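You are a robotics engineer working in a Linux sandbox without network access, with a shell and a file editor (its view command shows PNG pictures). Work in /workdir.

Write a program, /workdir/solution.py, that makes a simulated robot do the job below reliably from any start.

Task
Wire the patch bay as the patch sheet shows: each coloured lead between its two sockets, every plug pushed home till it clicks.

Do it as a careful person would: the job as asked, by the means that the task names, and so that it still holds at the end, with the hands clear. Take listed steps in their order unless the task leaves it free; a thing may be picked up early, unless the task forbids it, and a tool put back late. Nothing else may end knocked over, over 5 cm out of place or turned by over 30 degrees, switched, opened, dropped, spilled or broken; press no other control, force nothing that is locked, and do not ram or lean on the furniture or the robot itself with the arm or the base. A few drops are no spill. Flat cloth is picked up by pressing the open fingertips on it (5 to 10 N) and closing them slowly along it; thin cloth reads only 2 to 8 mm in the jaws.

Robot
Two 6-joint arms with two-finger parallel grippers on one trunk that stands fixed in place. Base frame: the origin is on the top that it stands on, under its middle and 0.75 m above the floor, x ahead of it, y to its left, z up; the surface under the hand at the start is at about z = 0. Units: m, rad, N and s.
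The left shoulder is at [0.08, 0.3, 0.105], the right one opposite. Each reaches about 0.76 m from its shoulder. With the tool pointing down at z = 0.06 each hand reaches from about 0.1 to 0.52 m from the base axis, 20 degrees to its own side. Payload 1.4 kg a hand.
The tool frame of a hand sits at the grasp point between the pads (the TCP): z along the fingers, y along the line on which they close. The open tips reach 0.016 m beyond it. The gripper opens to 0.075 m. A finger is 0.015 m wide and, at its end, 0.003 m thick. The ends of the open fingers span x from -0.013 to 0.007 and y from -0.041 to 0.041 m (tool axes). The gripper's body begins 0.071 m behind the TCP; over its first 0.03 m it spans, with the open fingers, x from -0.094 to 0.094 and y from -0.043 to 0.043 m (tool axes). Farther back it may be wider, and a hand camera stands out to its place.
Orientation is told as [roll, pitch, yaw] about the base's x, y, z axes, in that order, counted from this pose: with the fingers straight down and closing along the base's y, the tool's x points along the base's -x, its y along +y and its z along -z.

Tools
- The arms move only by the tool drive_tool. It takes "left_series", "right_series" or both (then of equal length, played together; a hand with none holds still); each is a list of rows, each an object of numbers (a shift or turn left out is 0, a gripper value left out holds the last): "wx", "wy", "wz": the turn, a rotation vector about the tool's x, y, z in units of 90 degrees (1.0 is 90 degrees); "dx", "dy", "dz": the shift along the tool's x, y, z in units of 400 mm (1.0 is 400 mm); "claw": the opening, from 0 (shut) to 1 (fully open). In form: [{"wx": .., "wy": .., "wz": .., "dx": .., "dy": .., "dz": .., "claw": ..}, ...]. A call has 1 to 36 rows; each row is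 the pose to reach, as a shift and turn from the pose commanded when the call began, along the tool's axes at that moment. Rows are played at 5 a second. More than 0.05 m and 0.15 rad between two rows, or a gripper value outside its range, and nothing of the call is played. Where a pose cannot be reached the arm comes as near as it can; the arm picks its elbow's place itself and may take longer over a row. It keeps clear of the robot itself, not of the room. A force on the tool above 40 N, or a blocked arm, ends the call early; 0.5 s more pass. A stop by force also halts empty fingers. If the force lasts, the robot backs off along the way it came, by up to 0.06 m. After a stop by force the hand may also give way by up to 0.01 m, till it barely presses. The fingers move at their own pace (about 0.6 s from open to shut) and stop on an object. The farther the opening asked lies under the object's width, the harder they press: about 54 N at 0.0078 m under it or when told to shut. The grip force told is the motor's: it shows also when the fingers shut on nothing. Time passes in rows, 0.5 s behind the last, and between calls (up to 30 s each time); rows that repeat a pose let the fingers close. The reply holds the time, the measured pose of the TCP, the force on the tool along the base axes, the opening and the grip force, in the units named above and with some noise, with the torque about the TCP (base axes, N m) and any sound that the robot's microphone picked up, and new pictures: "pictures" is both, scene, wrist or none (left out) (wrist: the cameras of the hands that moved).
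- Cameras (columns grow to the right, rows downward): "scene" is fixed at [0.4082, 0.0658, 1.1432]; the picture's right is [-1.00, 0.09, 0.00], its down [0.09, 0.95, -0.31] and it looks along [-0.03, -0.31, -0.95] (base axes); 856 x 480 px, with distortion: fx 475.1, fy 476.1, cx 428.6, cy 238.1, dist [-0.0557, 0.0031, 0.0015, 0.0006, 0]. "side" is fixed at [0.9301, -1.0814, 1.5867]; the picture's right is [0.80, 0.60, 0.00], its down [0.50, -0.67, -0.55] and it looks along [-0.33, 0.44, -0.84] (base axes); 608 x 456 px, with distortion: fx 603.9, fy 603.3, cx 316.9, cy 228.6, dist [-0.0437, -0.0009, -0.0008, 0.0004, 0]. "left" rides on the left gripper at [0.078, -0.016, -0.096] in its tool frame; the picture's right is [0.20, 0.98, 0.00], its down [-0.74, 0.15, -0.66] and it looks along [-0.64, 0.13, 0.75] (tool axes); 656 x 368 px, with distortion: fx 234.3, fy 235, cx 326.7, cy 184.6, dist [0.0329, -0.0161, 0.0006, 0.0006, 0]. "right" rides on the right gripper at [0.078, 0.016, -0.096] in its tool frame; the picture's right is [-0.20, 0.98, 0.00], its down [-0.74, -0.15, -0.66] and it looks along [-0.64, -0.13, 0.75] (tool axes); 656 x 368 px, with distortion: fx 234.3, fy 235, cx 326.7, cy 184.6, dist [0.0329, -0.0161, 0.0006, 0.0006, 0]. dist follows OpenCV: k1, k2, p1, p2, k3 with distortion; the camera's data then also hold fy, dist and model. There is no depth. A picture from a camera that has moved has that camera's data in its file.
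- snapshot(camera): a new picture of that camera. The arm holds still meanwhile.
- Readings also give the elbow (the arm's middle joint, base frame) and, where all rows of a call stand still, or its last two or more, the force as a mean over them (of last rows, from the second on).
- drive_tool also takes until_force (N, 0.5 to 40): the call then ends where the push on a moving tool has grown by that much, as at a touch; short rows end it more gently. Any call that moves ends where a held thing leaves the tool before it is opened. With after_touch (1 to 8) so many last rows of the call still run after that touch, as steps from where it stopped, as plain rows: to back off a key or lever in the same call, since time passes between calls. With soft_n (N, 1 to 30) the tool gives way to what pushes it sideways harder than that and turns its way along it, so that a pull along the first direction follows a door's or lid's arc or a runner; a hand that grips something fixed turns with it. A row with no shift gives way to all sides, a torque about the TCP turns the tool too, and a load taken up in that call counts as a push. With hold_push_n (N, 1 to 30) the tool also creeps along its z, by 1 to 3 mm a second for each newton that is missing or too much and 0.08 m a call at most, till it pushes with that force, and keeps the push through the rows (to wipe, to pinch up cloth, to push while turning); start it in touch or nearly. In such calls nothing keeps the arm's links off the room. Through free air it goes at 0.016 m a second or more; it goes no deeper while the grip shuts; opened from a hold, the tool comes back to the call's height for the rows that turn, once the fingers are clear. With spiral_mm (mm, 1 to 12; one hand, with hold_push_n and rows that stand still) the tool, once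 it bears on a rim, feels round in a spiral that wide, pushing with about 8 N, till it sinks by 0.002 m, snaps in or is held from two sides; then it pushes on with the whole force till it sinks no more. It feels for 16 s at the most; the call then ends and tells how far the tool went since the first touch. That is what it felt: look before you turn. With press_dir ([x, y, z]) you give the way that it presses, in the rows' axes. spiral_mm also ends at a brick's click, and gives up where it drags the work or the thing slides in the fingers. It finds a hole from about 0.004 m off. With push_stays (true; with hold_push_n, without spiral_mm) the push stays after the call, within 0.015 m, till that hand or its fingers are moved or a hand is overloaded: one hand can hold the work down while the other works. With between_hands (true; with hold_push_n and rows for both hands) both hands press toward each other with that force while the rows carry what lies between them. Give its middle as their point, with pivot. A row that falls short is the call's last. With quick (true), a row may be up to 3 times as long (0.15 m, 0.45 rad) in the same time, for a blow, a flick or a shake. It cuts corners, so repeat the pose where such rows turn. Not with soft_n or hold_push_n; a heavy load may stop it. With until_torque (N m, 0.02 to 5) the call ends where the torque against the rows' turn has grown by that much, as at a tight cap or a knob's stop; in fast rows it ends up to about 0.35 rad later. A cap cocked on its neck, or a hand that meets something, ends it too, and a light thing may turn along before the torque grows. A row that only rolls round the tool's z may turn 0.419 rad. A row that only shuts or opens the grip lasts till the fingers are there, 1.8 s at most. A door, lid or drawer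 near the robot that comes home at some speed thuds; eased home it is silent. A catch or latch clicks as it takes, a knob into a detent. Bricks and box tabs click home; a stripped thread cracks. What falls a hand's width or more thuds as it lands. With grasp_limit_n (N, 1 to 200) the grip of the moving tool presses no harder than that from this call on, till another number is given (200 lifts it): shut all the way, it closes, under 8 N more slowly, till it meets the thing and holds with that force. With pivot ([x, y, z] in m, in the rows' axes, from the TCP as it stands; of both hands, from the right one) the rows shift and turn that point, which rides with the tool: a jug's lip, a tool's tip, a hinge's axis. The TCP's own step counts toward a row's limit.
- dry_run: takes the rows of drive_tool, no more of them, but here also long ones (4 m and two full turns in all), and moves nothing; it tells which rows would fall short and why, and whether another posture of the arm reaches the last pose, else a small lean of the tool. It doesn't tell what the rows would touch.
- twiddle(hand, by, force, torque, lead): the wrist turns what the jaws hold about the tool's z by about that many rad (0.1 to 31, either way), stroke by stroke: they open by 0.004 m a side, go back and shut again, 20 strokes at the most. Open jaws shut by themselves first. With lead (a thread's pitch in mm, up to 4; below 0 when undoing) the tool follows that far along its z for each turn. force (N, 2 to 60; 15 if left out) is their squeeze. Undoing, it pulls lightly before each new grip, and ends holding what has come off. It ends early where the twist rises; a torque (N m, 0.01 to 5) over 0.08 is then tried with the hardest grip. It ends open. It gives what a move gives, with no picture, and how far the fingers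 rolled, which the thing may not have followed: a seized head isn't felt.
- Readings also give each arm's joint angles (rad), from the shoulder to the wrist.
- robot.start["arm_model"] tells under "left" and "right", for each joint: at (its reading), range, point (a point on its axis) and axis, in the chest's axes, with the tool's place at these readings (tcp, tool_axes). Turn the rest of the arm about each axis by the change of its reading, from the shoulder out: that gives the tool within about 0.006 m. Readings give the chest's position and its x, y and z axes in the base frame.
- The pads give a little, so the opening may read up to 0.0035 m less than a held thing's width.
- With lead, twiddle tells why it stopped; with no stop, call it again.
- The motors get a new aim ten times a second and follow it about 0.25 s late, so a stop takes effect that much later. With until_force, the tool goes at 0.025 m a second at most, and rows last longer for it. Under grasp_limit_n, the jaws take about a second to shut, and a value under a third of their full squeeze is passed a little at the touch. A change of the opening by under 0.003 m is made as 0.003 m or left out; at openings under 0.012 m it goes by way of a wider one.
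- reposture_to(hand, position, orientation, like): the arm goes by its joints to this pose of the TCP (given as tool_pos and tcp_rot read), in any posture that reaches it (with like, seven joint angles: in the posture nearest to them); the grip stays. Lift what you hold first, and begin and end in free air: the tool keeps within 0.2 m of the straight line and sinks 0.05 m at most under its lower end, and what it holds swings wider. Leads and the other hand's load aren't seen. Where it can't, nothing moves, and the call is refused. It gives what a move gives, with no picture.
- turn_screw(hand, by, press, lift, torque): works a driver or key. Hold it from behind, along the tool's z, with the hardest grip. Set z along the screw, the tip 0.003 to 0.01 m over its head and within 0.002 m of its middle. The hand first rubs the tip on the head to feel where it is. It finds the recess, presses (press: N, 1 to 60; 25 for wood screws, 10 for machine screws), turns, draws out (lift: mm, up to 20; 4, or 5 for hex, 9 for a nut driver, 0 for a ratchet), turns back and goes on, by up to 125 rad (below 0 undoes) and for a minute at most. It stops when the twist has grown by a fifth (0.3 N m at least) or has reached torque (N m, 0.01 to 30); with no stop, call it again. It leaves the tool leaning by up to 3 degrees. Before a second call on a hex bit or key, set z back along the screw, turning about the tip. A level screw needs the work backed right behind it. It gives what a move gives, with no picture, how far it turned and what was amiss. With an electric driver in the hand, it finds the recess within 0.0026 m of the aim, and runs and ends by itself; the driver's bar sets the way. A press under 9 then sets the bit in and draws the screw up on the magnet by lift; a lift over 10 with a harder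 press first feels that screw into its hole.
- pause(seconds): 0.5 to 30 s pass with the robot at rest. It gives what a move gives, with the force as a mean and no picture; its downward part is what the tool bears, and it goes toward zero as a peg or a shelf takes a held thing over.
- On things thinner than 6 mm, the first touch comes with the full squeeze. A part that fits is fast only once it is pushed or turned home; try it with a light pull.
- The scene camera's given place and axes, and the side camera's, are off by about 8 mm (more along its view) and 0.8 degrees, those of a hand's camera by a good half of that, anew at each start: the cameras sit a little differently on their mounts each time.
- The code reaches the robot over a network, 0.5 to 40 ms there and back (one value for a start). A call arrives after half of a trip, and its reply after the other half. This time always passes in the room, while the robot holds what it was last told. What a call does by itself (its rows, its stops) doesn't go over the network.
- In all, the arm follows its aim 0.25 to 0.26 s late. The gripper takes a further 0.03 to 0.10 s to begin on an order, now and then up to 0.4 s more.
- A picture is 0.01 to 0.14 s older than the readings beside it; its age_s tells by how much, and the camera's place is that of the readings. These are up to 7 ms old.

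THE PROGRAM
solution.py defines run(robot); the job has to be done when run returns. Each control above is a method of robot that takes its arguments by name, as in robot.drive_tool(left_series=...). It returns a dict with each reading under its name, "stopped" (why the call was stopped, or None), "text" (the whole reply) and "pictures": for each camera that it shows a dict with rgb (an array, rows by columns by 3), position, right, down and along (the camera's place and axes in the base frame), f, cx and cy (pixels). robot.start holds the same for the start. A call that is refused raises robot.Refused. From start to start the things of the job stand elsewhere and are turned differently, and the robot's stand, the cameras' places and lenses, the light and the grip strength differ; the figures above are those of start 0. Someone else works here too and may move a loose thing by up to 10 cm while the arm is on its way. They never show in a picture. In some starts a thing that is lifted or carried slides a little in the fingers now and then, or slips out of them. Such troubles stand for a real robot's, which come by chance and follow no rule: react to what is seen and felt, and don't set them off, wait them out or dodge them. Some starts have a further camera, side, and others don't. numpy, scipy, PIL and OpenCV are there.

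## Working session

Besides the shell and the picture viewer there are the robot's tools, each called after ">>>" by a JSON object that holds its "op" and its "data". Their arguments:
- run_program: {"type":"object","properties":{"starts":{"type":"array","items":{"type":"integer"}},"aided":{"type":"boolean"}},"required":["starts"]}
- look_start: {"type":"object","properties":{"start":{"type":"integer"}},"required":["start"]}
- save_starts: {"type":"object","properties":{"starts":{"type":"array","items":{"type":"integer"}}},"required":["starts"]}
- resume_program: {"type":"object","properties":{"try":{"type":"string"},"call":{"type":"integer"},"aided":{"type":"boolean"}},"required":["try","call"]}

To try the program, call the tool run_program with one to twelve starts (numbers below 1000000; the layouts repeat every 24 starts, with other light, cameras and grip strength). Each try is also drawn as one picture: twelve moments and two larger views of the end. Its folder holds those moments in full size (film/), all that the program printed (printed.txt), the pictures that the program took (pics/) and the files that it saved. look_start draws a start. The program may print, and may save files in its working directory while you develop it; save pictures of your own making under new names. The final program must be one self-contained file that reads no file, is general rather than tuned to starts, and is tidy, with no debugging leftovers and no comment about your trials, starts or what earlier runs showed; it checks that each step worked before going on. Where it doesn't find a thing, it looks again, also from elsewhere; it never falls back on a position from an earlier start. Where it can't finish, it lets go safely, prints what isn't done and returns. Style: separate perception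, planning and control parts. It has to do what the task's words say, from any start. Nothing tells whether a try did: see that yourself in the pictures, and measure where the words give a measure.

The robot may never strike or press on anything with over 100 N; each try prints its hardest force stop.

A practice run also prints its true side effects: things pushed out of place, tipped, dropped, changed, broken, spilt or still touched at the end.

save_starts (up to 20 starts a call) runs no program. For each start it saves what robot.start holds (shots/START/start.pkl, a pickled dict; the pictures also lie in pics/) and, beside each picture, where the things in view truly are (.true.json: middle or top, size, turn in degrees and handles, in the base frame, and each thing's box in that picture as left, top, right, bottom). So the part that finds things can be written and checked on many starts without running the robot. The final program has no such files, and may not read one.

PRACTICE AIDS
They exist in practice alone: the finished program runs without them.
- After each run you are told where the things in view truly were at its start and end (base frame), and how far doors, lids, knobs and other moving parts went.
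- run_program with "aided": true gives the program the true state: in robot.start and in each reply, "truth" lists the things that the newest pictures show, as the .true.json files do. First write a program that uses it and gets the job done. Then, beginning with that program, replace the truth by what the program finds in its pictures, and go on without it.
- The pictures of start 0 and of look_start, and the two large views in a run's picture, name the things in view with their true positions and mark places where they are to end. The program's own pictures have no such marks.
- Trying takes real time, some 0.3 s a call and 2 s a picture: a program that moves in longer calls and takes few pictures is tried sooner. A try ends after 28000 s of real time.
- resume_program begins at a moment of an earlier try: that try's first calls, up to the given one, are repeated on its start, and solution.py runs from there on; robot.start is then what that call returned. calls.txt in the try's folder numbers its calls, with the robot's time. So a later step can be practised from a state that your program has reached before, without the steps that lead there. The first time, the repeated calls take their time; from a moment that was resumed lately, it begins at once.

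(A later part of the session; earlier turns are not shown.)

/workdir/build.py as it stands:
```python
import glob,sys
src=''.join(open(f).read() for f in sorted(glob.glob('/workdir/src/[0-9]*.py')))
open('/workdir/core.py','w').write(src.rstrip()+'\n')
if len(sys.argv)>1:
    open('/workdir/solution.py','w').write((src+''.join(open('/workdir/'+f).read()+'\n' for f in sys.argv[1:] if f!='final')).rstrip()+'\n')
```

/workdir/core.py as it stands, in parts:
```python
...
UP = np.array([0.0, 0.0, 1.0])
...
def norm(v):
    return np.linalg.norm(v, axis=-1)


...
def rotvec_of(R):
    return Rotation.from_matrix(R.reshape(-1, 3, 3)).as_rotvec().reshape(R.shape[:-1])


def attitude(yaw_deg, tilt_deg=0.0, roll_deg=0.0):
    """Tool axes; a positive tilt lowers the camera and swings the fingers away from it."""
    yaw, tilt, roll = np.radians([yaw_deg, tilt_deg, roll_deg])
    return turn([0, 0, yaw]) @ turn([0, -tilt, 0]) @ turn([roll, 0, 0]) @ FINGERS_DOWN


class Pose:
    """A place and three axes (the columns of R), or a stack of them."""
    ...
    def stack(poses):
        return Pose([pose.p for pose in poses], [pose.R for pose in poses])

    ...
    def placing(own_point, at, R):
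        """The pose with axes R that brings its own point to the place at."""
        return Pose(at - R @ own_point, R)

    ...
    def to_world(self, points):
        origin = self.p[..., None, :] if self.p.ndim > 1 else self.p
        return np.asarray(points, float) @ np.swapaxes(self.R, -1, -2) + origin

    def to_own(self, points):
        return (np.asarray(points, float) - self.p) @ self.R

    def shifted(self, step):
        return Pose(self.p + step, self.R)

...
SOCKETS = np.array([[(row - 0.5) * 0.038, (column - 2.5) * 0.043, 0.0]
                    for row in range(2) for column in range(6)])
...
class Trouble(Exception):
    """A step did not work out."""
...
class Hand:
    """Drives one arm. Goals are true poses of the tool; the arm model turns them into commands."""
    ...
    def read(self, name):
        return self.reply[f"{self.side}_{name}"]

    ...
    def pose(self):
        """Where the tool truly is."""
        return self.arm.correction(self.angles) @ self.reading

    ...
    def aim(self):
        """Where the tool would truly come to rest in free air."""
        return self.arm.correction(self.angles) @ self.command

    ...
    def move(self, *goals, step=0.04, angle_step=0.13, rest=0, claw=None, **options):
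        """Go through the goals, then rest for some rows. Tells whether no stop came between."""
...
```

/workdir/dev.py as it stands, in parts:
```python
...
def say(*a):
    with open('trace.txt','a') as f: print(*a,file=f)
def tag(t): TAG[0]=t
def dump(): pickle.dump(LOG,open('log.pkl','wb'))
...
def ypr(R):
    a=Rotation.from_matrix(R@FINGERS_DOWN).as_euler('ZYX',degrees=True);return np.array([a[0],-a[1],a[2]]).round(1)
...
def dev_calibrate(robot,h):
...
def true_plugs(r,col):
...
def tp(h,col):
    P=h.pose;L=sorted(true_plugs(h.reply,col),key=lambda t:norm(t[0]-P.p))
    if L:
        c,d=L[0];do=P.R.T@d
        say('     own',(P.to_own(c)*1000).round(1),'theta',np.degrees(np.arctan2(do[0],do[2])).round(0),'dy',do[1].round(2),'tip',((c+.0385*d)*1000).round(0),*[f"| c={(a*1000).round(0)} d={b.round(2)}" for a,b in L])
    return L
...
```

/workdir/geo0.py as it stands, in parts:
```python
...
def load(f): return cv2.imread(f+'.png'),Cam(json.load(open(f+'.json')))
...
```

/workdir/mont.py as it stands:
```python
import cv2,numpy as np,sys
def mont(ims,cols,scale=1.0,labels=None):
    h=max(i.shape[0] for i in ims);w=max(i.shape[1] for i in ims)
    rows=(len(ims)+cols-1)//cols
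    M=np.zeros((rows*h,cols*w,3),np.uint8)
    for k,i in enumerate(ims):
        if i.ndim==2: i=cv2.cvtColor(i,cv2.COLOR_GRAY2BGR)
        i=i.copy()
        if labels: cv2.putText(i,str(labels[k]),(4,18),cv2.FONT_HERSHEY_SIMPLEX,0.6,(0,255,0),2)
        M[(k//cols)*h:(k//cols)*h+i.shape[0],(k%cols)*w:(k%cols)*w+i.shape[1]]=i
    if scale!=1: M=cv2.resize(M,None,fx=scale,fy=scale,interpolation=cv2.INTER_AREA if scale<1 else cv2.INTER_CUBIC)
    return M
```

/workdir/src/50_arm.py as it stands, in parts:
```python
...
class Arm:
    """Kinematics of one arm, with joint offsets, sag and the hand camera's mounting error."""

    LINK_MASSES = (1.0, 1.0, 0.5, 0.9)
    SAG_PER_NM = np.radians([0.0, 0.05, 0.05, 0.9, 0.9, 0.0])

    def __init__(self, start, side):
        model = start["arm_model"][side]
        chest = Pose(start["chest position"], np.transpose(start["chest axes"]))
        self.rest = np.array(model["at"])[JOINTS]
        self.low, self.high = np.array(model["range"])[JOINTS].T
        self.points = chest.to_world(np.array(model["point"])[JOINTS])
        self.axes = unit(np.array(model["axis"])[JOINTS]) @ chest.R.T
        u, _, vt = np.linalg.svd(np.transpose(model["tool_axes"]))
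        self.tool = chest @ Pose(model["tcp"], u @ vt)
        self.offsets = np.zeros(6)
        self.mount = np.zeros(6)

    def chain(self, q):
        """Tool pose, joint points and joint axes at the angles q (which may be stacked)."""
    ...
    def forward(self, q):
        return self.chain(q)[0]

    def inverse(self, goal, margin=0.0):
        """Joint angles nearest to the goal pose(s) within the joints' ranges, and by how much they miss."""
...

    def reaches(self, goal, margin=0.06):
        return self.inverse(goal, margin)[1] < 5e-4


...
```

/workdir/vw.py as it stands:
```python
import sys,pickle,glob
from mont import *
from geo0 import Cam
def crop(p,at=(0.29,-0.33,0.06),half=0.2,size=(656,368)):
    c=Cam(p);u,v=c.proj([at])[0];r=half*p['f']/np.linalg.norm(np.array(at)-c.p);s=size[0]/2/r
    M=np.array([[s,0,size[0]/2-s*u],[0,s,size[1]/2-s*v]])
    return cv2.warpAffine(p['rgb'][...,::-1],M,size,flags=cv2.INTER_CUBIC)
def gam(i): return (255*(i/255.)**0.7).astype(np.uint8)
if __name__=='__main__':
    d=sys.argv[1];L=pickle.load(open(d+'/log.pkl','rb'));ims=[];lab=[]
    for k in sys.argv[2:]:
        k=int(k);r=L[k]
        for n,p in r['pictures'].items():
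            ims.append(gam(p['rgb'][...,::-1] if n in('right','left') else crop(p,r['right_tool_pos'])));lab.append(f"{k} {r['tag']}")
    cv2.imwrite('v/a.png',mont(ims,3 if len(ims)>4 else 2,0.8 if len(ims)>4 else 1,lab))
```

```bash
cd /workdir && python3 - <<'E'
import re
s=open('src/50_arm.py').read()
s=s.replace('''    def __init__(self, start, side):
        model =''','''    GIVE_PER_NM = 1 / np.array([80.0, 80.0, 80.0, 9.0, 10.0, 10.0]) + SAG_PER_NM

    def __init__(self, start, side):
        model =''',1).replace('''0.9, 0.9, 0.0])

    GIVE''','''0.9, 0.9, 0.0])
    GIVE''')
s=s.replace('''    def reaches(self''','''    def braced(self, goal, point, force):
        """What to aim at so that the soft joints hold the goal while a point of the tool exerts the force."""
        q, _ = self.inverse(goal)
        tool, points, axes = self.chain(q)
        torque = np.sum(axes * np.cross(tool.to_world(point) - points, force), axis=-1)
        return self.forward(q + torque * self.GIVE_PER_NM)

    def reaches(self''')
open('src/50_arm.py','w').write(s)
E
cat > e11.py <<'E'
PADP=np.array([-0.004,0,0.012])
def dirof(th): return np.array([np.sin(th),0,np.cos(th)])
def held(h,col):
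    c,d=tp(h,col)[0];P=h.pose;do=P.R.T@d;th=np.arctan2(do[0],do[2]);return P.to_own(c),th
def steepest(h,point,at,yaw,lo=-35):
    ts=np.arange(lo,30,1.);G=Pose.stack([Pose.placing(point,at,attitude(yaw,t)) for t in ts]);ok=h.arm.reaches(G,0.05)
    return ts[ok][0] if ok.any() else 30
def pick(h,col,c,d):
    g=c-0.012*d;yaw=np.degrees(np.arctan2(-d[1],-d[0]))
    way=[Pose.placing(PADP,g+[0,0,z],attitude(yaw,steepest(h,PADP,g+[0,0,z],yaw))) for z in (0.10,0.06,0.03,0.015)]
    say('pick yaw',yaw,[ypr(w.R)[1] for w in way])
    tag(col+' over');h.move(*way[:2],claw=0.45,pictures='wrist')
    h.move(*way[2:],step=0.02,rest=1,pictures='wrist');tp(h,col)
    tag('down');h.move(way[-1].shifted([0,0,-0.03]),step=0.003,until_force=3,pictures='wrist')
    tag('grip');h.move(h.aim.shifted([0,0,0.001]),claw=0,rest=4,pictures='both');return held(h,col),yaw
def raise_up(h,col,c,th,at,yaw):
    tip=c+0.0385*dirof(th);y0,t0,_=ypr(h.pose.R);p0=h.pose.to_world(tip);T=np.degrees(th)
    for ks in ((0.1,0.3,0.5),(0.75,1)):
        tag('raise');h.move(*[Pose.placing(tip,p0+(at-p0)*k+[0,0,0.008],attitude(y0+(yaw-y0)*k,t0+(T-t0)*k)) for k in ks],step=0.02,angle_step=0.1,pictures='both');tp(h,col)
def insert(h,col,s,yaw,c,th):
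    tip=c+0.0385*dirof(th);R=attitude(yaw,np.degrees(th))
    tag('hover');h.move(Pose.placing(tip,s+[0,0,0.007],R),step=0.02,rest=1,pictures='both');cc,d=tp(h,col)[0]
    for k in range(3):
        t=cc+0.0385*d;e=s-t;e[2]=0
        tag('align');h.move(h.aim.shifted(e+[0,0,s[2]+0.004-t[2]]),step=0.004,rest=1,pictures='wrist');cc,d=tp(h,col)[0]
        if norm((cc+0.0385*d-s)[:2])<0.0011: break
    tag('peck');h.move(h.aim.shifted([0,0,-0.013]),step=0.004,rest=1,pictures='wrist');cc,d=tp(h,col)[0]
    if cc[2]>0.0815: raise Trouble('missed')
    top=h.pose
    for F in (6,11,15,18,21,24,27):
        dz=h.pose.to_world(tip)[2]-top.to_world(tip)[2]
        tag(f'push{F}');h.move(h.arm.braced(top.shifted([0,0,dz-0.004]),tip,-F*UP),step=0.01,rest=1,pictures='wrist');tp(h,col)
        if 'snap' in h.reply['text']: break
    dz=h.pose.to_world(tip)[2]-top.to_world(tip)[2]
    tag('relax');h.move(top.shifted([0,0,dz]),step=0.02,pictures='wrist');tp(h,col)
    h.move(claw=0.35,rest=1,pictures='both')
    tag('leave');h.move(h.aim@Pose([0,0,-0.045]),step=0.02,pictures='both');tp(h,col)
def second(h,col,s,yaw):
    c,d=max(true_plugs(h.reply,col),key=lambda t:norm(t[0]-s-[0,0,0.009]));say('second',c,d)
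    f=attitude(yaw)@[-1,0,0];lean=np.degrees(np.arctan2(d@f,-d[2]));R=attitude(yaw,lean+55);G=Pose.placing(PADP+[0,0,-0.003],c-0.012*d,R)
    tag('near');h.move(G@Pose([0,0,-0.045]),claw=0.5,pictures='wrist');tp(h,col)
    h.move(G,step=0.01,rest=1,pictures='both');tp(h,col)
    tag('grip');h.move(claw=0,rest=3,pictures='wrist');c,th=held(h,col)
    if abs(h.width-0.0128)>0.002: raise Trouble('grip')
    return c,th
def main(robot):
    h=Hand(robot,'right');dev_calibrate(robot,h);bay=Pose([0.290,-0.2905,0.045]);S=bay.to_world(SOCKETS)
    l=Hand(robot,'left');l.move(Pose([0.33,0.36,0.15],attitude(0,0)))
    col='white';c,d=min(true_plugs(robot.start,col),key=lambda t:t[0][1])
    (c,th),yaw=pick(h,col,c,d);tip=c+0.0385*dirof(th)
    raise_up(h,col,c,th,np.array([0.29,-0.09,0.007]),20)
    T=np.degrees(th);s=S[10]
    tag('lift');h.move(Pose.placing(tip,np.array([0.30,-0.10,0.15]),attitude(10,T)),step=0.025,pictures='both');tp(h,col)
    tag('carry');h.move(Pose.placing(tip,s+[0,0,0.105],attitude(0,T)),step=0.025,rest=2,pictures='both');tp(h,col)
    insert(h,col,s,0,c,th)
    c,th=second(h,col,s,0);tip=c+0.0385*dirof(th);t=h.pose.to_world(tip);R=attitude(0,np.degrees(th));s=S[5]
    tag('carry');h.move(Pose.placing(tip,t+[0,0,0.012],R),Pose.placing(tip,s+[0,0,0.012],R),step=0.02,pictures='wrist')
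    insert(h,col,s,0,c,th)
E
python3 build.py dev.py e11.py
```

```text
(no output)
```

>>> {"op": "run_program", "data": {"starts": [0], "aided": true}}

```text
start 0: the program crashed; ended at 51 s after 31 calls; force stops 0; side effects: none; picture: runs/013_start0/film.png
truly, at the start (base frame, m): purple patch lead middle [0.471, -0.582, 0.0]; purple jack plug middle [0.386, -0.638, 0.007], turned 109.0 degrees; purple jack plug middle [0.37, -0.593, 0.007], turned 109.0 degrees; yellow patch lead middle [0.346, -0.536, 0.004]; yellow jack plug middle [0.245, -0.524, 0.007], turned 69.0 degrees; yellow jack plug middle [0.262, -0.479, 0.007], turned 70.0 degrees; white patch lead middle [0.282, -0.039, 0.004]; white jack plug middle [0.205, -0.106, 0.007], turned 118.0 degrees; white jack plug middle [0.183, -0.064, 0.007], turned 118.0 degrees; blue patch lead middle [0.397, 0.014, 0.004]; blue jack plug middle [0.295, 0.008, 0.007], turned 80.0 degrees; blue jack plug middle [0.304, 0.055, 0.007], turned 79.0 degrees; orange patch lead middle [0.285, 0.09, 0.004]; orange jack plug middle [0.183, 0.075, 0.007], turned 83.0 degrees; orange jack plug middle [0.189, 0.122, 0.007], turned 83.0 degrees; patch sheet middle [0.11, -0.58, 0.107], turned 89.0 degrees
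truly, at the end (base frame, m): purple patch lead middle [0.471, -0.582, 0.0]; purple jack plug middle [0.386, -0.638, 0.007], turned 109.0 degrees; purple jack plug middle [0.37, -0.593, 0.007], turned 109.0 degrees; yellow patch lead middle [0.346, -0.536, 0.004]; yellow jack plug middle [0.245, -0.524, 0.007], turned 69.0 degrees; yellow jack plug middle [0.262, -0.479, 0.007], turned 70.0 degrees; white patch lead middle [0.315, -0.204, 0.169]; white jack plug middle [0.309, -0.226, 0.066], turned 91.0 degrees; white jack plug middle [0.308, -0.181, 0.074], turned 91.0 degrees; blue patch lead middle [0.397, 0.014, 0.004]; blue jack plug middle [0.295, 0.008, 0.007], turned 80.0 degrees; blue jack plug middle [0.304, 0.055, 0.007], turned 79.0 degrees; orange patch lead middle [0.285, 0.09, 0.004]; orange jack plug middle [0.183, 0.075, 0.007], turned 83.0 degrees; orange jack plug middle [0.189, 0.122, 0.007], turned 83.0 degrees; burnt valve middle [0.2, 0.48, 0.044], turned 90.0 degrees
Traceback (most recent call last):
  File "solution.py", line 511, in run
    try: main(robot)
         ~~~~^^^^^^^
  File "solution.py", line 595, in main
    c,th=second(h,col,s,0);tip=c+0.0385*dirof(th);t=h.pose.to_world(tip);R=attitude(0,np.degrees(th));s=S[5]
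         ~~~~~~^^^^^^^^^^^
  File "solution.py", line 583, in second
    if abs(h.width-0.0128)>0.002: raise Trouble('grip')
                                  ^^^^^^^^^^^^^^^^^^^^^
<run_path>.Trouble: grip
```

```bash
cd /workdir; tail -n +13 runs/013_start0/trace.txt | cut -c1-230; python3 vw.py runs/013_start0 11 12 13 15
```

```text
pick yaw 28.610459665965223 [np.float64(-13.0), np.float64(-23.0), np.float64(-30.0), np.float64(-33.0)]
8 [white over] t=17.5 p=[ 217.3 -101.    80.2] [ 28.4 -22.8  -0.4] e=[ 0.9 -1.3  0.6] [-0.3 -0.3 -0.1] F=[0.2, 0.9, 1.7] w=0.0333 g=0.0 
9 [white over] t=18.8 p=[216.9 -99.   36.1] [ 28.6 -32.8  -0.5] e=[-1.5 -0.4  1.9] [-0.3 -0.3  0.2] F=[-3.1, -1.7, 0.2] w=0.0333 g=0.0 
     own [-4.2 -0.2 32. ] theta 57.0 dy 0.0 tip [ 171. -124.    7.] | c=[ 205. -106.    7.] d=[-0.88 -0.48 -0.  ] | c=[183. -64.   7.] d=[-0.88 -0.48 -0.  ]
10 [down] t=20.9 p=[217.9 -99.1  21.5] [ 28.6 -32.8  -0.3] e=[-0.5 -0.5  0.1] [-0.1 -0.2  0.1] F=[0.8, 0.0, 0.9] w=0.0333 g=0.1 STOP 7 (right hand): 
11 [grip] t=22.4 p=[217.9 -98.8  21.6] [ 28.7 -32.9  -0.3] e=[-0.6 -0.5 -0.8] [-0.2 -0.2  0.2] F=[-1.0, -1.0, 0.7] w=0.0127 g=53.5 
     own [ 3.7 -0.5 19.8] theta 57.0 dy 0.0 tip [ 172. -124.    7.] | c=[ 206. -106.    7.] d=[-0.88 -0.48 -0.  ] | c=[183. -64.   7.] d=[-0.88 -0.48 -0.  ]
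12 [raise] t=25.0 p=[254.1 -96.8  61.3] [24.5 11.4  0.1] e=[-1.3 -1.1 -1. ] [-0.2  0.7  0.2] F=[0.5, 0.3, -0.3] w=0.0127 g=53.8 
     own [ 4.9  0.3 18.7] theta 57.0 dy -0.0 tip [ 228. -109.   15.] | c=[253. -97.  42.] d=[-0.65 -0.3  -0.69] | c=[224. -49.   8.] d=[-0.91 -0.38 -0.16]
13 [raise] t=27.2 p=[276.  -94.9  65.4] [19.8 56.2  0.4] e=[-0.2 -0.4 -2. ] [-0.1  0.9  0.2] F=[1.0, 1.6, 0.1] w=0.0127 g=54.3 
     own [ 4.8  0.5 15. ] theta 56.0 dy -0.0 tip [285. -91.  14.] | c=[285. -91.  53.] d=[ 0.  0. -1.] | c=[242. -55.  34.] d=[-0.42 -0.28 -0.87]
14 [lift] t=29.0 p=[ 284.5 -101.4  198.9] [10.9 56.4 -0.6] e=[-1.1  0.5 -3.5] [-0.5  0.7  0.4] F=[0.2, -1.4, -3.1] w=0.0127 g=53.9 
     own [ 6.1  4.1 14.1] theta 57.0 dy 0.01 tip [291. -96. 148.] | c=[292. -96. 186.] d=[-0.02  0.   -1.  ] | c=[290. -47. 102.] d=[-0.21 -0.02 -0.98]
15 [carry] t=30.9 p=[ 292.2 -222.4  202. ] [ 0.5 56.9 -0.7] e=[-2.3  3.1 -0.4] [-0.4  0.2 -0.1] F=[1.0, 1.2, 0.4] w=0.0127 g=54.2 
     own [ 3.9  3.5 14.2] theta 57.0 dy 0.01 tip [ 302. -219.  152.] | c=[ 302. -219.  191.] d=[ 0.  0. -1.] | c=[ 314. -145.   90.] d=[-0.05  0.01 -1.  ]
16 [hover] t=32.7 p=[ 293.6 -225.   105.1] [ 0.4 56.9 -0.6] e=[-0.8  0.5  0.7] [-0.3  0.2 -0.1] F=[0.1, 0.0, 1.1] w=0.0127 g=53.8 
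     own [ 4.2  2.1 13.9] theta 57.0 dy 0.01 tip [ 303. -223.   56.] | c=[ 303. -223.   94.] d=[ 0.  0. -1.] | c=[ 310. -175.   76.] d=[-0.22  0.04 -0.97]
17 [align] t=34.1 p=[ 299.7 -228.4   97.2] [ 0.  57.2 -0.4] e=[-0.7  0.2 -0.7] [-0.2 -0.  -0.3] F=[-0.1, -0.1, 0.5] w=0.0127 g=53.5 
     own [ 4.4  2.4 13.9] theta 57.0 dy 0.0 tip [ 309. -226.   47.] | c=[ 309. -226.   86.] d=[ 0.  0. -1.] | c=[ 308. -181.   74.] d=[-0.03 -0.   -1.  ]
18 [peck] t=35.7 p=[ 299.9 -227.5   90.4] [ 0.  57.3 -0. ] e=[-0.5  1.   5.5] [-0.  -0.2 -0. ] F=[-5.4, -0.8, 6.9] w=0.0127 g=53.8 
     own [ 2.5  1.5 13.6] theta 58.0 dy 0.0 tip [ 309. -226.   43.] | c=[ 310. -226.   81.] d=[-0.02 -0.   -1.  ] | c=[ 308. -181.   74.] d=[-0.03 -0.   -1.  ]
19 [push6] t=37.5 p=[ 297.8 -227.1   81. ] [ 0.4 56.2 -0.1] e=[27.7 12.9 32.1] [ 4.4 -8.6 -0.9] F=[3.5, 1.0, 3.7] w=0.0127 g=53.9 
     own [ 0.4  1.1 13.7] theta 56.0 dy 0.0 tip [ 309. -226.   34.] | c=[ 309. -226.   73.] d=[-0.  0. -1.] | c=[ 308. -182.   74.] d=[-0.03 -0.   -1.  ]
20 [push11] t=38.6 p=[ 296.7 -228.3   77.8] [ 0.  56.   0.1] e=[26.8 11.8 29.1] [ 4.6 -8.5 -1.1] F=[3.5, 1.4, 7.3] w=0.0127 g=53.7 right hand out of reach, approached as far as the arm can: row 3 (row 3: the arm would meet the rob
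     own [-1.3  2.3 14. ] theta 57.0 dy -0.0 tip [ 308. -226.   33.] | c=[ 309. -226.   71.] d=[-0.02  0.   -1.  ] | c=[ 308. -182.   74.] d=[-0.03 -0.   -1.  ]
21 [push15] t=39.4 p=[ 296.5 -228.4   76.4] [ 0.  56.2  0.1] e=[26.8 11.8 28. ] [ 4.6 -8.7 -1.1] F=[4.8, 0.9, 4.5] w=0.0127 g=53.9 right hand out of reach, approached as far as the arm can: row 1 (row 1: the arm would meet the rob
     own [-1.6  2.4 13.9] theta 57.0 dy -0.0 tip [ 308. -226.   32.] | c=[ 309. -226.   70.] d=[-0.02  0.   -1.  ] | c=[ 308. -181.   74.] d=[-0.03 -0.   -1.  ]
22 [push18] t=40.1 p=[ 296.5 -228.4   76.3] [ 0.  56.2  0.1] e=[27.  11.9 28.1] [ 4.6 -8.7 -1.1] F=[5.3, 1.9, 4.8] w=0.0127 g=54.2 right hand out of reach, approached as far as the arm can: row 1 (row 1: the arm would meet the rob
     own [-1.7  2.4 13.9] theta 57.0 dy -0.0 tip [ 308. -226.   32.] | c=[ 309. -226.   70.] d=[-0.02  0.   -1.  ] | c=[ 308. -181.   74.] d=[-0.03 -0.   -1.  ]
23 [push21] t=40.9 p=[ 296.4 -228.4   76.3] [ 0.  56.2  0.1] e=[27.1 12.  28.3] [ 4.7 -8.8 -1.1] F=[4.7, 1.0, 4.4] w=0.0127 g=54.0 right hand out of reach, approached as far as the arm can: row 1 (row 1: the arm would meet the rob
     own [-1.7  2.4 14. ] theta 57.0 dy -0.0 tip [ 308. -226.   32.] | c=[ 309. -226.   70.] d=[-0.02  0.   -1.  ] | c=[ 308. -181.   74.] d=[-0.03 -0.   -1.  ]
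24 [push24] t=41.7 p=[ 296.4 -228.4   76.3] [ 0.  56.2  0.1] e=[27.3 12.2 28.4] [ 4.7 -8.8 -1.1] F=[5.2, 1.7, 3.8] w=0.0127 g=53.5 right hand out of reach, approached as far as the arm can: row 1 (row 1: the arm would meet the rob
     own [-1.7  2.4 14. ] theta 57.0 dy -0.0 tip [ 308. -226.   32.] | c=[ 309. -226.   70.] d=[-0.02  0.   -1.  ] | c=[ 308. -181.   74.] d=[-0.03 -0.   -1.  ]
25 [push27] t=42.5 p=[ 296.4 -228.4   76.2] [ 0.  56.2  0.1] e=[27.5 12.3 28.5] [ 4.7 -8.9 -1.1] F=[5.5, 2.7, 4.2] w=0.0127 g=53.7 right hand out of reach, approached as far as the arm can: row 1 (row 1: the arm would meet the rob
     own [-1.8  2.4 13.9] theta 57.0 dy -0.0 tip [ 308. -226.   32.] | c=[ 309. -226.   70.] d=[-0.02  0.   -1.  ] | c=[ 308. -181.   74.] d=[-0.03 -0.   -1.  ]
26 [relax] t=43.7 p=[ 298.3 -228.1   73.8] [-0.7 57.1  0.8] e=[-1.6 -0.6 -2.2] [ 0.4  0.3 -0. ] F=[-5.1, 0.3, 8.8] w=0.0127 g=54.1 
     own [ 2.1  2.  12.9] theta 58.0 dy -0.01 tip [ 307. -226.   27.] | c=[ 308. -226.   65.] d=[-0.02 -0.   -1.  ] | c=[ 308. -181.   74.] d=[-0.03 -0.   -1.  ]
27 [relax] t=44.8 p=[ 291.  -232.2   60.6] [ 1.7 54.5 -1.8] e=[ -9.1  -4.8 -15.6] [-1.1  2.8  0.2] F=[-4.2, 0.0, 4.2] w=0.0266 g=0.1 
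28 [leave] t=46.2 p=[ 251.1 -231.7   80.2] [ 3.1 53.1 -3. ] e=[-11.2  -5.  -20.2] [-1.9  4.3  0.6] F=[0.8, -1.0, -2.4] w=0.0268 g=0.1 
     own [-23.6   5.4  54.8] theta 54.0 dy 0.03 tip [ 308. -226.   28.] | c=[ 309. -226.   66.] d=[-0.02 -0.   -1.  ] | c=[ 308. -181.   74.] d=[-0.03 -0.   -1.  ]
second [ 0.308 -0.181  0.074] [-0.0349 -0.0006 -0.9994]
29 [near] t=47.2 p=[ 255.2 -186.3   91. ] [ 2.3 49.  -2.8] e=[ -7.9  -5.7 -24.4] [-1.9  4.   0.2] F=[-1.8, -1.4, -1.7] w=0.0376 g=0.0 
     own [-21.9   5.6  50.9] theta 51.0 dy 0.03 tip [ 307. -181.   36.] | c=[ 308. -181.   74.] d=[-0.03 -0.   -1.  ] | c=[ 309. -226.   66.] d=[-0.02 -0.   -1.  ]
30 [near] t=49.0 p=[ 288.6 -186.    66.9] [ 2.3 49.2 -2.8] e=[-10.5  -5.4 -21.5] [-1.9  3.8  0.1] F=[-0.1, 0.8, 0.1] w=0.0376 g=0.0 
     own [-18.2   4.8  10. ] theta 51.0 dy 0.03 tip [ 307. -181.   36.] | c=[ 308. -181.   74.] d=[-0.03 -0.   -1.  ] | c=[ 309. -226.   66.] d=[-0.02 -0.   -1.  ]
31 [grip] t=50.7 p=[ 288.3 -186.2   66.1] [ 2.4 49.1 -2.7] e=[-10.8  -5.6 -22.3] [-1.8  3.9  0.3] F=[0.0, -0.1, 0.5] w=0.0 g=41.5 
     own [-19.    4.9   9.7] theta 51.0 dy 0.03 tip [ 307. -181.   36.] | c=[ 308. -181.   74.] d=[-0.03 -0.   -1.  ] | c=[ 309. -226.   66.] d=[-0.02 -0.   -1.  ]
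```

View /workdir/v/a.png

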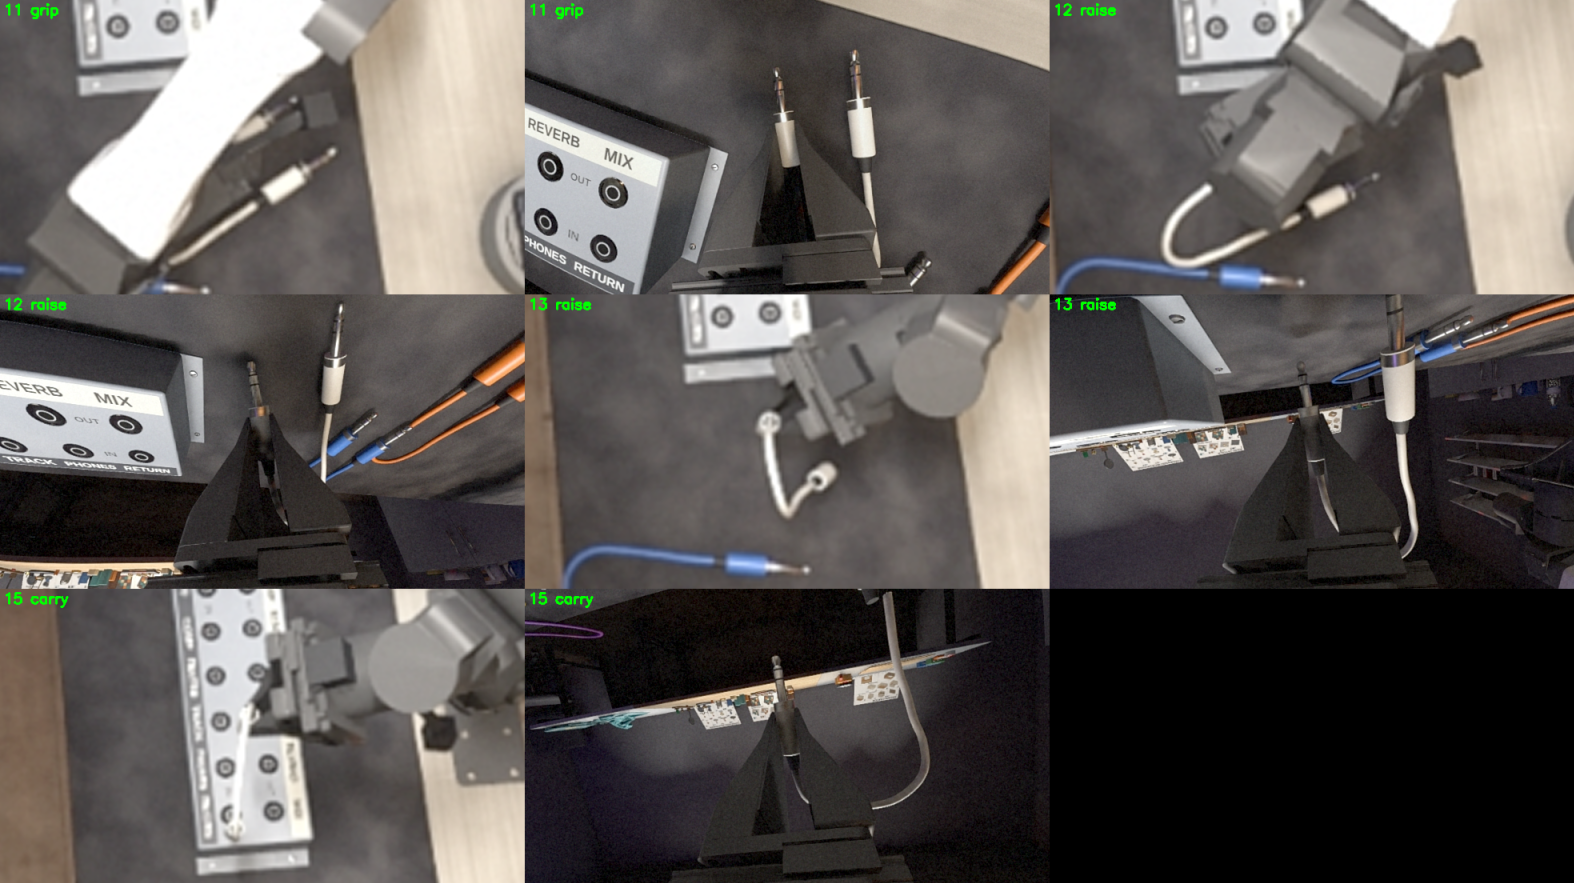

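```bash
cd /workdir && python3 - <<'E'
import pickle
L=pickle.load(open('runs/013_start0/log.pkl','rb'))
print(L[20]['text']);print(L[21]['text'][-500:])
print(L[0].keys());print(L[0]['arm_model']['right'].keys());print(L[0]['arm_model'].keys())
E
python3 vw.py runs/013_start0 16 17 18 27 28
```

```text
clock: 38.6
left_tool_pos: [0.3342, 0.3601, 0.1512]
left_tcp_rot: [0.004, -0.008, 0.0]
left_force: [-0.2, 0.1, -0.2]
left_wrist_torque: [0.01, 0.0, -0.03]
left_width: 0.075
left_grasp_force: 0.0
left_joint angles: [-0.185, 0.194, 0.0, 1.508, 1.431, 1.573, -0.185]
left_elbow: [0.1301, 0.313, 0.3639]
right_tool_pos: [0.2976, -0.2272, 0.0755]
right_tcp_rot: [0.042, -0.982, -0.051]
right_force: [3.5, 1.4, 7.3]
right_wrist_torque: [0.04, -0.22, 0.04]
right_width: 0.0127
right_grasp_force: 53.7
right_joint angles: [0.525, -0.773, 0.0, 2.761, 0.237, 2.002, 0.339]
right_elbow: [-0.0821, -0.3821, 0.294]
right hand out of reach, approached as far as the arm can: row 3 (row 3: the arm would meet the robot's body; short by 0.004 m and 0.017 rad)
right joints allow a turn about the tool's z of: [1.571, -2.443]
chest position: [-0.0001, -0.0001, 0.105]
chest axes: [[1.0, 0.0, 0.0001], [0.0, 1.0, 0.0], [-0.0001, 0.0, 1.0]]
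ght_wrist_torque: [0.03, -0.26, 0.0]
right_width: 0.0127
right_grasp_force: 53.9
right_joint angles: [0.525, -0.773, 0.0, 2.768, 0.23, 2.002, 0.339]
right_elbow: [-0.0821, -0.3821, 0.294]
right hand out of reach, approached as far as the arm can: row 1 (row 1: the arm would meet the robot's body; short by 0.011 m and 0.035 rad)
right joints allow a turn about the tool's z of: [1.571, -2.443]
chest position: [-0.0001, -0.0001, 0.105]
chest axes: [[1.0, 0.0, 0.0], [0.0, 1.0, 0.0], [0.0, 0.0, 1.0]]
dict_keys(['stopped', 'text', 'clock', 'left_tool_pos', 'left_tcp_rot', 'left_force', 'left_wrist_torque', 'left_width', 'left_grasp_force', 'left_joint angles', 'left_elbow', 'right_tool_pos', 'right_tcp_rot', 'right_force', 'right_wrist_torque', 'right_width', 'right_grasp_force', 'right_joint angles', 'right_elbow', 'chest position', 'chest axes', 'truth', 'pictures', 'arm_model', 'tag'])
dict_keys(['at', 'range', 'point', 'axis', 'slides', 'tcp', 'tool_axes'])
dict_keys(['left', 'right'])
```

View /workdir/v/a.png

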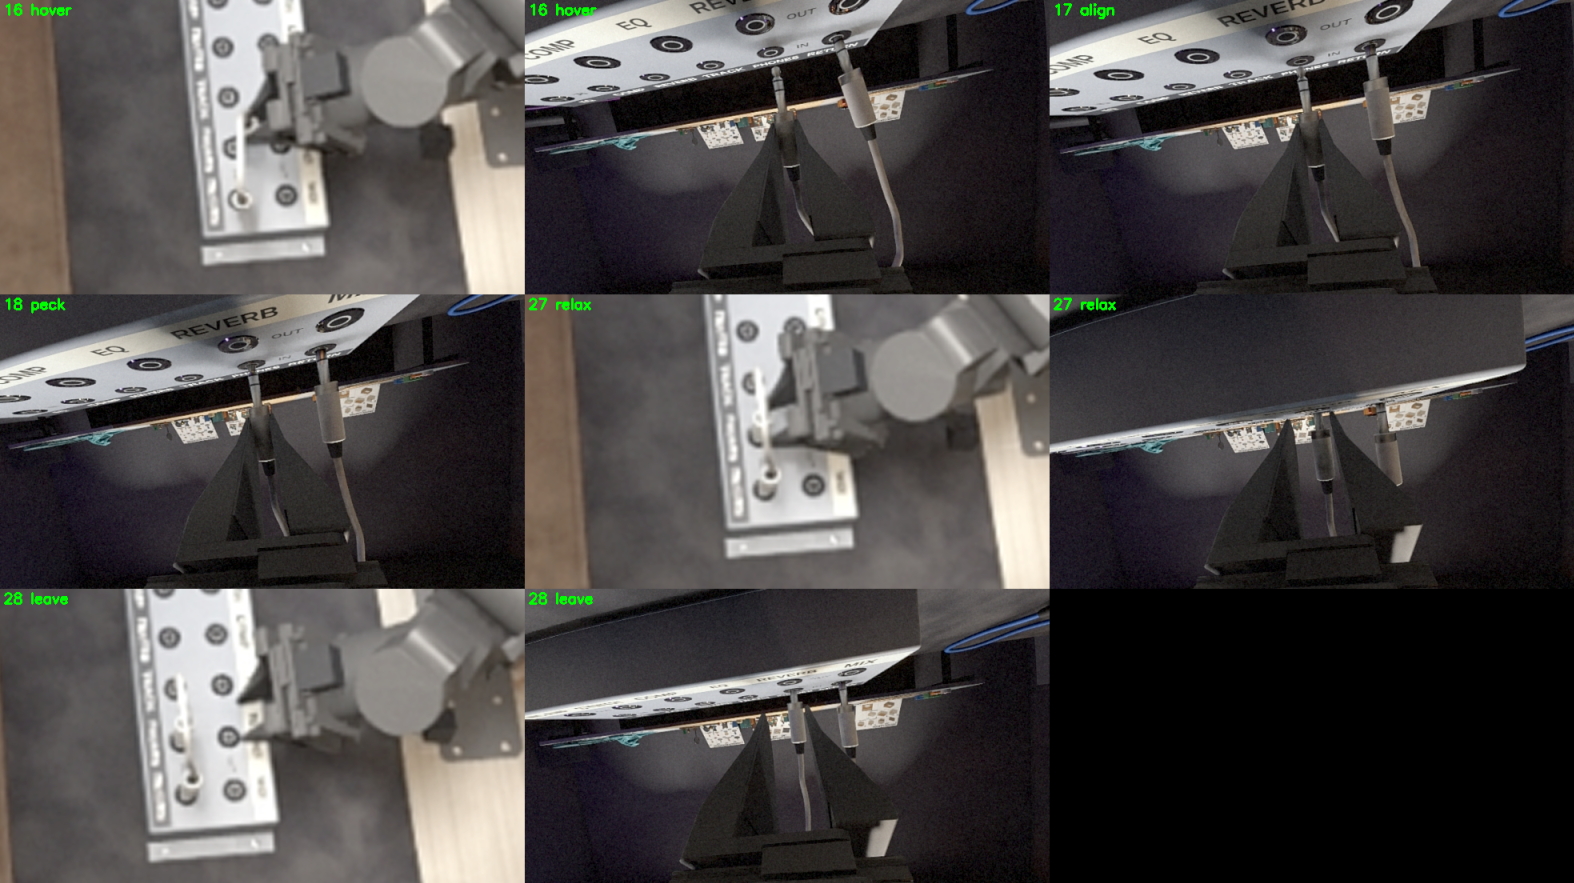

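```bash
cd /workdir && cat > e12.py <<'E'
def dry(h,poses):
    rows=[]
    for P in poses:
        own=h.command.inverse()@P;v=np.concatenate([own.p/0.4,rotvec_of(own.R)/(np.pi/2)])
        rows.append(dict(zip(("dx","dy","dz","wx","wy","wz"),v.tolist())))
    return h.robot.dry_run(right_series=rows)
def main(robot):
    h=Hand(robot,'right');h.move(Pose([0.33,h.pose.p[1],0.13],attitude(0,5)),Pose([0.36,-0.3,0.12],attitude(0,30)))
    t=time.time()
    for y,yaw in((-0.29,0),(-0.29,35),(-0.2,0)):
        r=dry(h,[Pose([x,y,0.09],attitude(yaw,55)) for x in np.arange(0.30,0.17,-0.01)]);say(y,yaw,time.time()-t,r)
    out=[]
    for z in (0.0,0.06,0.10,0.14):
      for y in (-0.40,-0.29,-0.18):
        for yaw in (-45,-25,0,25,45):
          for T in (35,55):
            P=[Pose([x,y,z],attitude(yaw,T)) for x in np.arange(0.31,0.13,-0.01)]
            r=dry(h,P);out.append((z,y,yaw,T,r['text']))
      pickle.dump(out,open('dry.pkl','wb'));say(z,time.time()-t,r.get('clock'))
E
python3 build.py dev.py e12.py
```

```text
(no output)
```

>>> {"op": "run_program", "data": {"starts": [0], "aided": true}}

```text
start 0: the program ran to its end; ended at 7 s after 124 calls; force stops 0; side effects: none; picture: runs/014_start0/film.png
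truly, at the start (base frame, m): purple patch lead middle [0.471, -0.582, 0.0]; purple jack plug middle [0.386, -0.638, 0.007], turned 109.0 degrees; purple jack plug middle [0.37, -0.593, 0.007], turned 109.0 degrees; yellow patch lead middle [0.346, -0.536, 0.004]; yellow jack plug middle [0.245, -0.524, 0.007], turned 69.0 degrees; yellow jack plug middle [0.262, -0.479, 0.007], turned 70.0 degrees; white patch lead middle [0.282, -0.039, 0.004]; white jack plug middle [0.205, -0.106, 0.007], turned 118.0 degrees; white jack plug middle [0.183, -0.064, 0.007], turned 118.0 degrees; blue patch lead middle [0.397, 0.014, 0.004]; blue jack plug middle [0.295, 0.008, 0.007], turned 80.0 degrees; blue jack plug middle [0.304, 0.055, 0.007], turned 79.0 degrees; orange patch lead middle [0.285, 0.09, 0.004]; orange jack plug middle [0.183, 0.075, 0.007], turned 83.0 degrees; orange jack plug middle [0.189, 0.122, 0.007], turned 83.0 degrees; patch sheet middle [0.11, -0.58, 0.107], turned 89.0 degrees
truly, at the end (base frame, m): purple patch lead middle [0.471, -0.582, 0.0]; purple jack plug middle [0.386, -0.638, 0.007], turned 109.0 degrees; purple jack plug middle [0.37, -0.593, 0.007], turned 109.0 degrees; yellow patch lead middle [0.346, -0.536, 0.004]; yellow jack plug middle [0.245, -0.524, 0.007], turned 69.0 degrees; yellow jack plug middle [0.262, -0.479, 0.007], turned 70.0 degrees; white patch lead middle [0.282, -0.039, 0.004]; white jack plug middle [0.205, -0.106, 0.007], turned 118.0 degrees; white jack plug middle [0.183, -0.064, 0.007], turned 118.0 degrees; blue patch lead middle [0.397, 0.014, 0.004]; blue jack plug middle [0.295, 0.008, 0.007], turned 80.0 degrees; blue jack plug middle [0.304, 0.055, 0.007], turned 79.0 degrees; orange patch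 lead middle [0.285, 0.09, 0.004]; orange jack plug middle [0.183, 0.075, 0.007], turned 83.0 degrees; orange jack plug middle [0.189, 0.122, 0.007], turned 83.0 degrees; burnt valve middle [0.2, 0.48, 0.044], turned 90.0 degrees
```

```bash
cd /workdir; cut -c1-1200 runs/014_start0/trace.txt
```

```text
1 [] t=3.2 p=[ 359.7 -299.3  120.6] [ 0.3 29.6  0.2] e=[-0.2  0.7  0.6] [0.2 0.4 0.4] F=[-0.3, -1.2, -1.2] w=0.075 g=0.0 
-0.29 0 0.3383200168609619 {'stopped': None, 'text': "right hand would fall short: row 4, 5, 6, 7, 8, 9, 10, 11, 12, 13 (row 4: the arm would meet the robot's body; short by 0.01 m and 0.0 rad; no clear posture reaches the last pose from here)", 'right hand would fall short': "row 4, 5, 6, 7, 8, 9, 10, 11, 12, 13 (row 4: the arm would meet the robot's body; short by 0.01 m and 0.0 rad; no clear posture reaches the last pose from here)", 'truth': [{'name': 'purple patch lead', 'centre': [0.471, -0.582, 0.0], 'corners': [[0.406, -0.58, 0.007], [0.422, -0.626, 0.007], [0.52, -0.586, -0.007], [0.506, -0.551, -0.003]], 'top_z': 0.007}, {'name': 'purple jack plug', 'centre': [0.386, -0.638, 0.007], 'size': [0.014, 0.014, 0.077], 'yaw': 109.0, 'tilt': 90, 'foot_top_z': [-0.001, 0.015]}, {'name': 'purple jack plug', 'centre': [0.37, -0.593, 0.007], 'size': [0.014, 0.014, 0.077], 'yaw': 109.0, 'tilt': 90, 'foot_top_z': [-0.001, 0.015]}, {'name': 'yellow patch lead', 'centre': [0.346, -0.536, 0.004], 'corners': [[0.28, -0.537, 0.007], [0.382, -0.57, 0.003], [0.395, -0.54, 0.003], [0.297, -0.492, 0.007]], 'top_z': 0.007}, {'name': 'yellow jack plug', 'centre': [0.245, -0.524, 0.007], 'size': 
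-0.29 35 0.6266865730285645 {'stopped': None, 'text': "right hand would fall short: row 8, 9, 10, 11, 12, 13 (row 8: the arm would meet the robot's body; short by 0.008 m and 0.0 rad; no clear posture reaches the last pose from here; it does with the tool turned by [-0.035, 0.419, 0.297] rad about the base axes)", 'right hand would fall short': "row 8, 9, 10, 11, 12, 13 (row 8: the arm would meet the robot's body; short by 0.008 m and 0.0 rad; no clear posture reaches the last pose from here; it does with the tool turned by [-0.035, 0.419, 0.297] rad about the base axes)", 'truth': [{'name': 'purple patch lead', 'centre': [0.471, -0.582, 0.0], 'corners': [[0.406, -0.58, 0.007], [0.422, -0.626, 0.007], [0.52, -0.586, -0.007], [0.506, -0.551, -0.003]], 'top_z': 0.007}, {'name': 'purple jack plug', 'centre': [0.386, -0.638, 0.007], 'size': [0.014, 0.014, 0.077], 'yaw': 109.0, 'tilt': 90, 'foot_top_z': [-0.001, 0.015]}, {'name': 'purple jack plug', 'centre': [0.37, -0.593, 0.007], 'size': [0.014, 0.014, 0.077], 'yaw': 109.0, 'tilt': 90, 'foot_top_z': [-0.001, 0.015]}, {'name': 'yellow patch lead', 'centre': [0.346, -0.536, 0.004], 'corners': [[0.28, -0.537, 0.007], [0.382, -0.57, 0.003
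-0.2 0 0.8216524124145508 {'stopped': None, 'text': 'every row is in reach', 'every row is in reach': '', 'truth': [{'name': 'purple patch lead', 'centre': [0.471, -0.582, 0.0], 'corners': [[0.406, -0.58, 0.007], [0.422, -0.626, 0.007], [0.52, -0.586, -0.007], [0.506, -0.551, -0.003]], 'top_z': 0.007}, {'name': 'purple jack plug', 'centre': [0.386, -0.638, 0.007], 'size': [0.014, 0.014, 0.077], 'yaw': 109.0, 'tilt': 90, 'foot_top_z': [-0.001, 0.015]}, {'name': 'purple jack plug', 'centre': [0.37, -0.593, 0.007], 'size': [0.014, 0.014, 0.077], 'yaw': 109.0, 'tilt': 90, 'foot_top_z': [-0.001, 0.015]}, {'name': 'yellow patch lead', 'centre': [0.346, -0.536, 0.004], 'corners': [[0.28, -0.537, 0.007], [0.382, -0.57, 0.003], [0.395, -0.54, 0.003], [0.297, -0.492, 0.007]], 'top_z': 0.007}, {'name': 'yellow jack plug', 'centre': [0.245, -0.524, 0.007], 'size': [0.014, 0.014, 0.077], 'yaw': 69.0, 'tilt': 90, 'foot_top_z': [0.0, 0.014]}, {'name': 'yellow jack plug', 'centre': [0.262, -0.479, 0.007], 'size': [0.014, 0.014, 0.077], 'yaw': 70.0, 'tilt': 90, 'foot_top_z': [0.0, 0.014]}, {'name': 'white patch lead', 'centre': [0.282, -0.039, 0.004], 'corners': [[0.216, -0.046, 0.007], [0.238, -0.
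0.0 10.276524305343628 None
0.06 20.19161581993103 None
0.1 28.773712635040283 None
0.14 36.40846037864685 None
```

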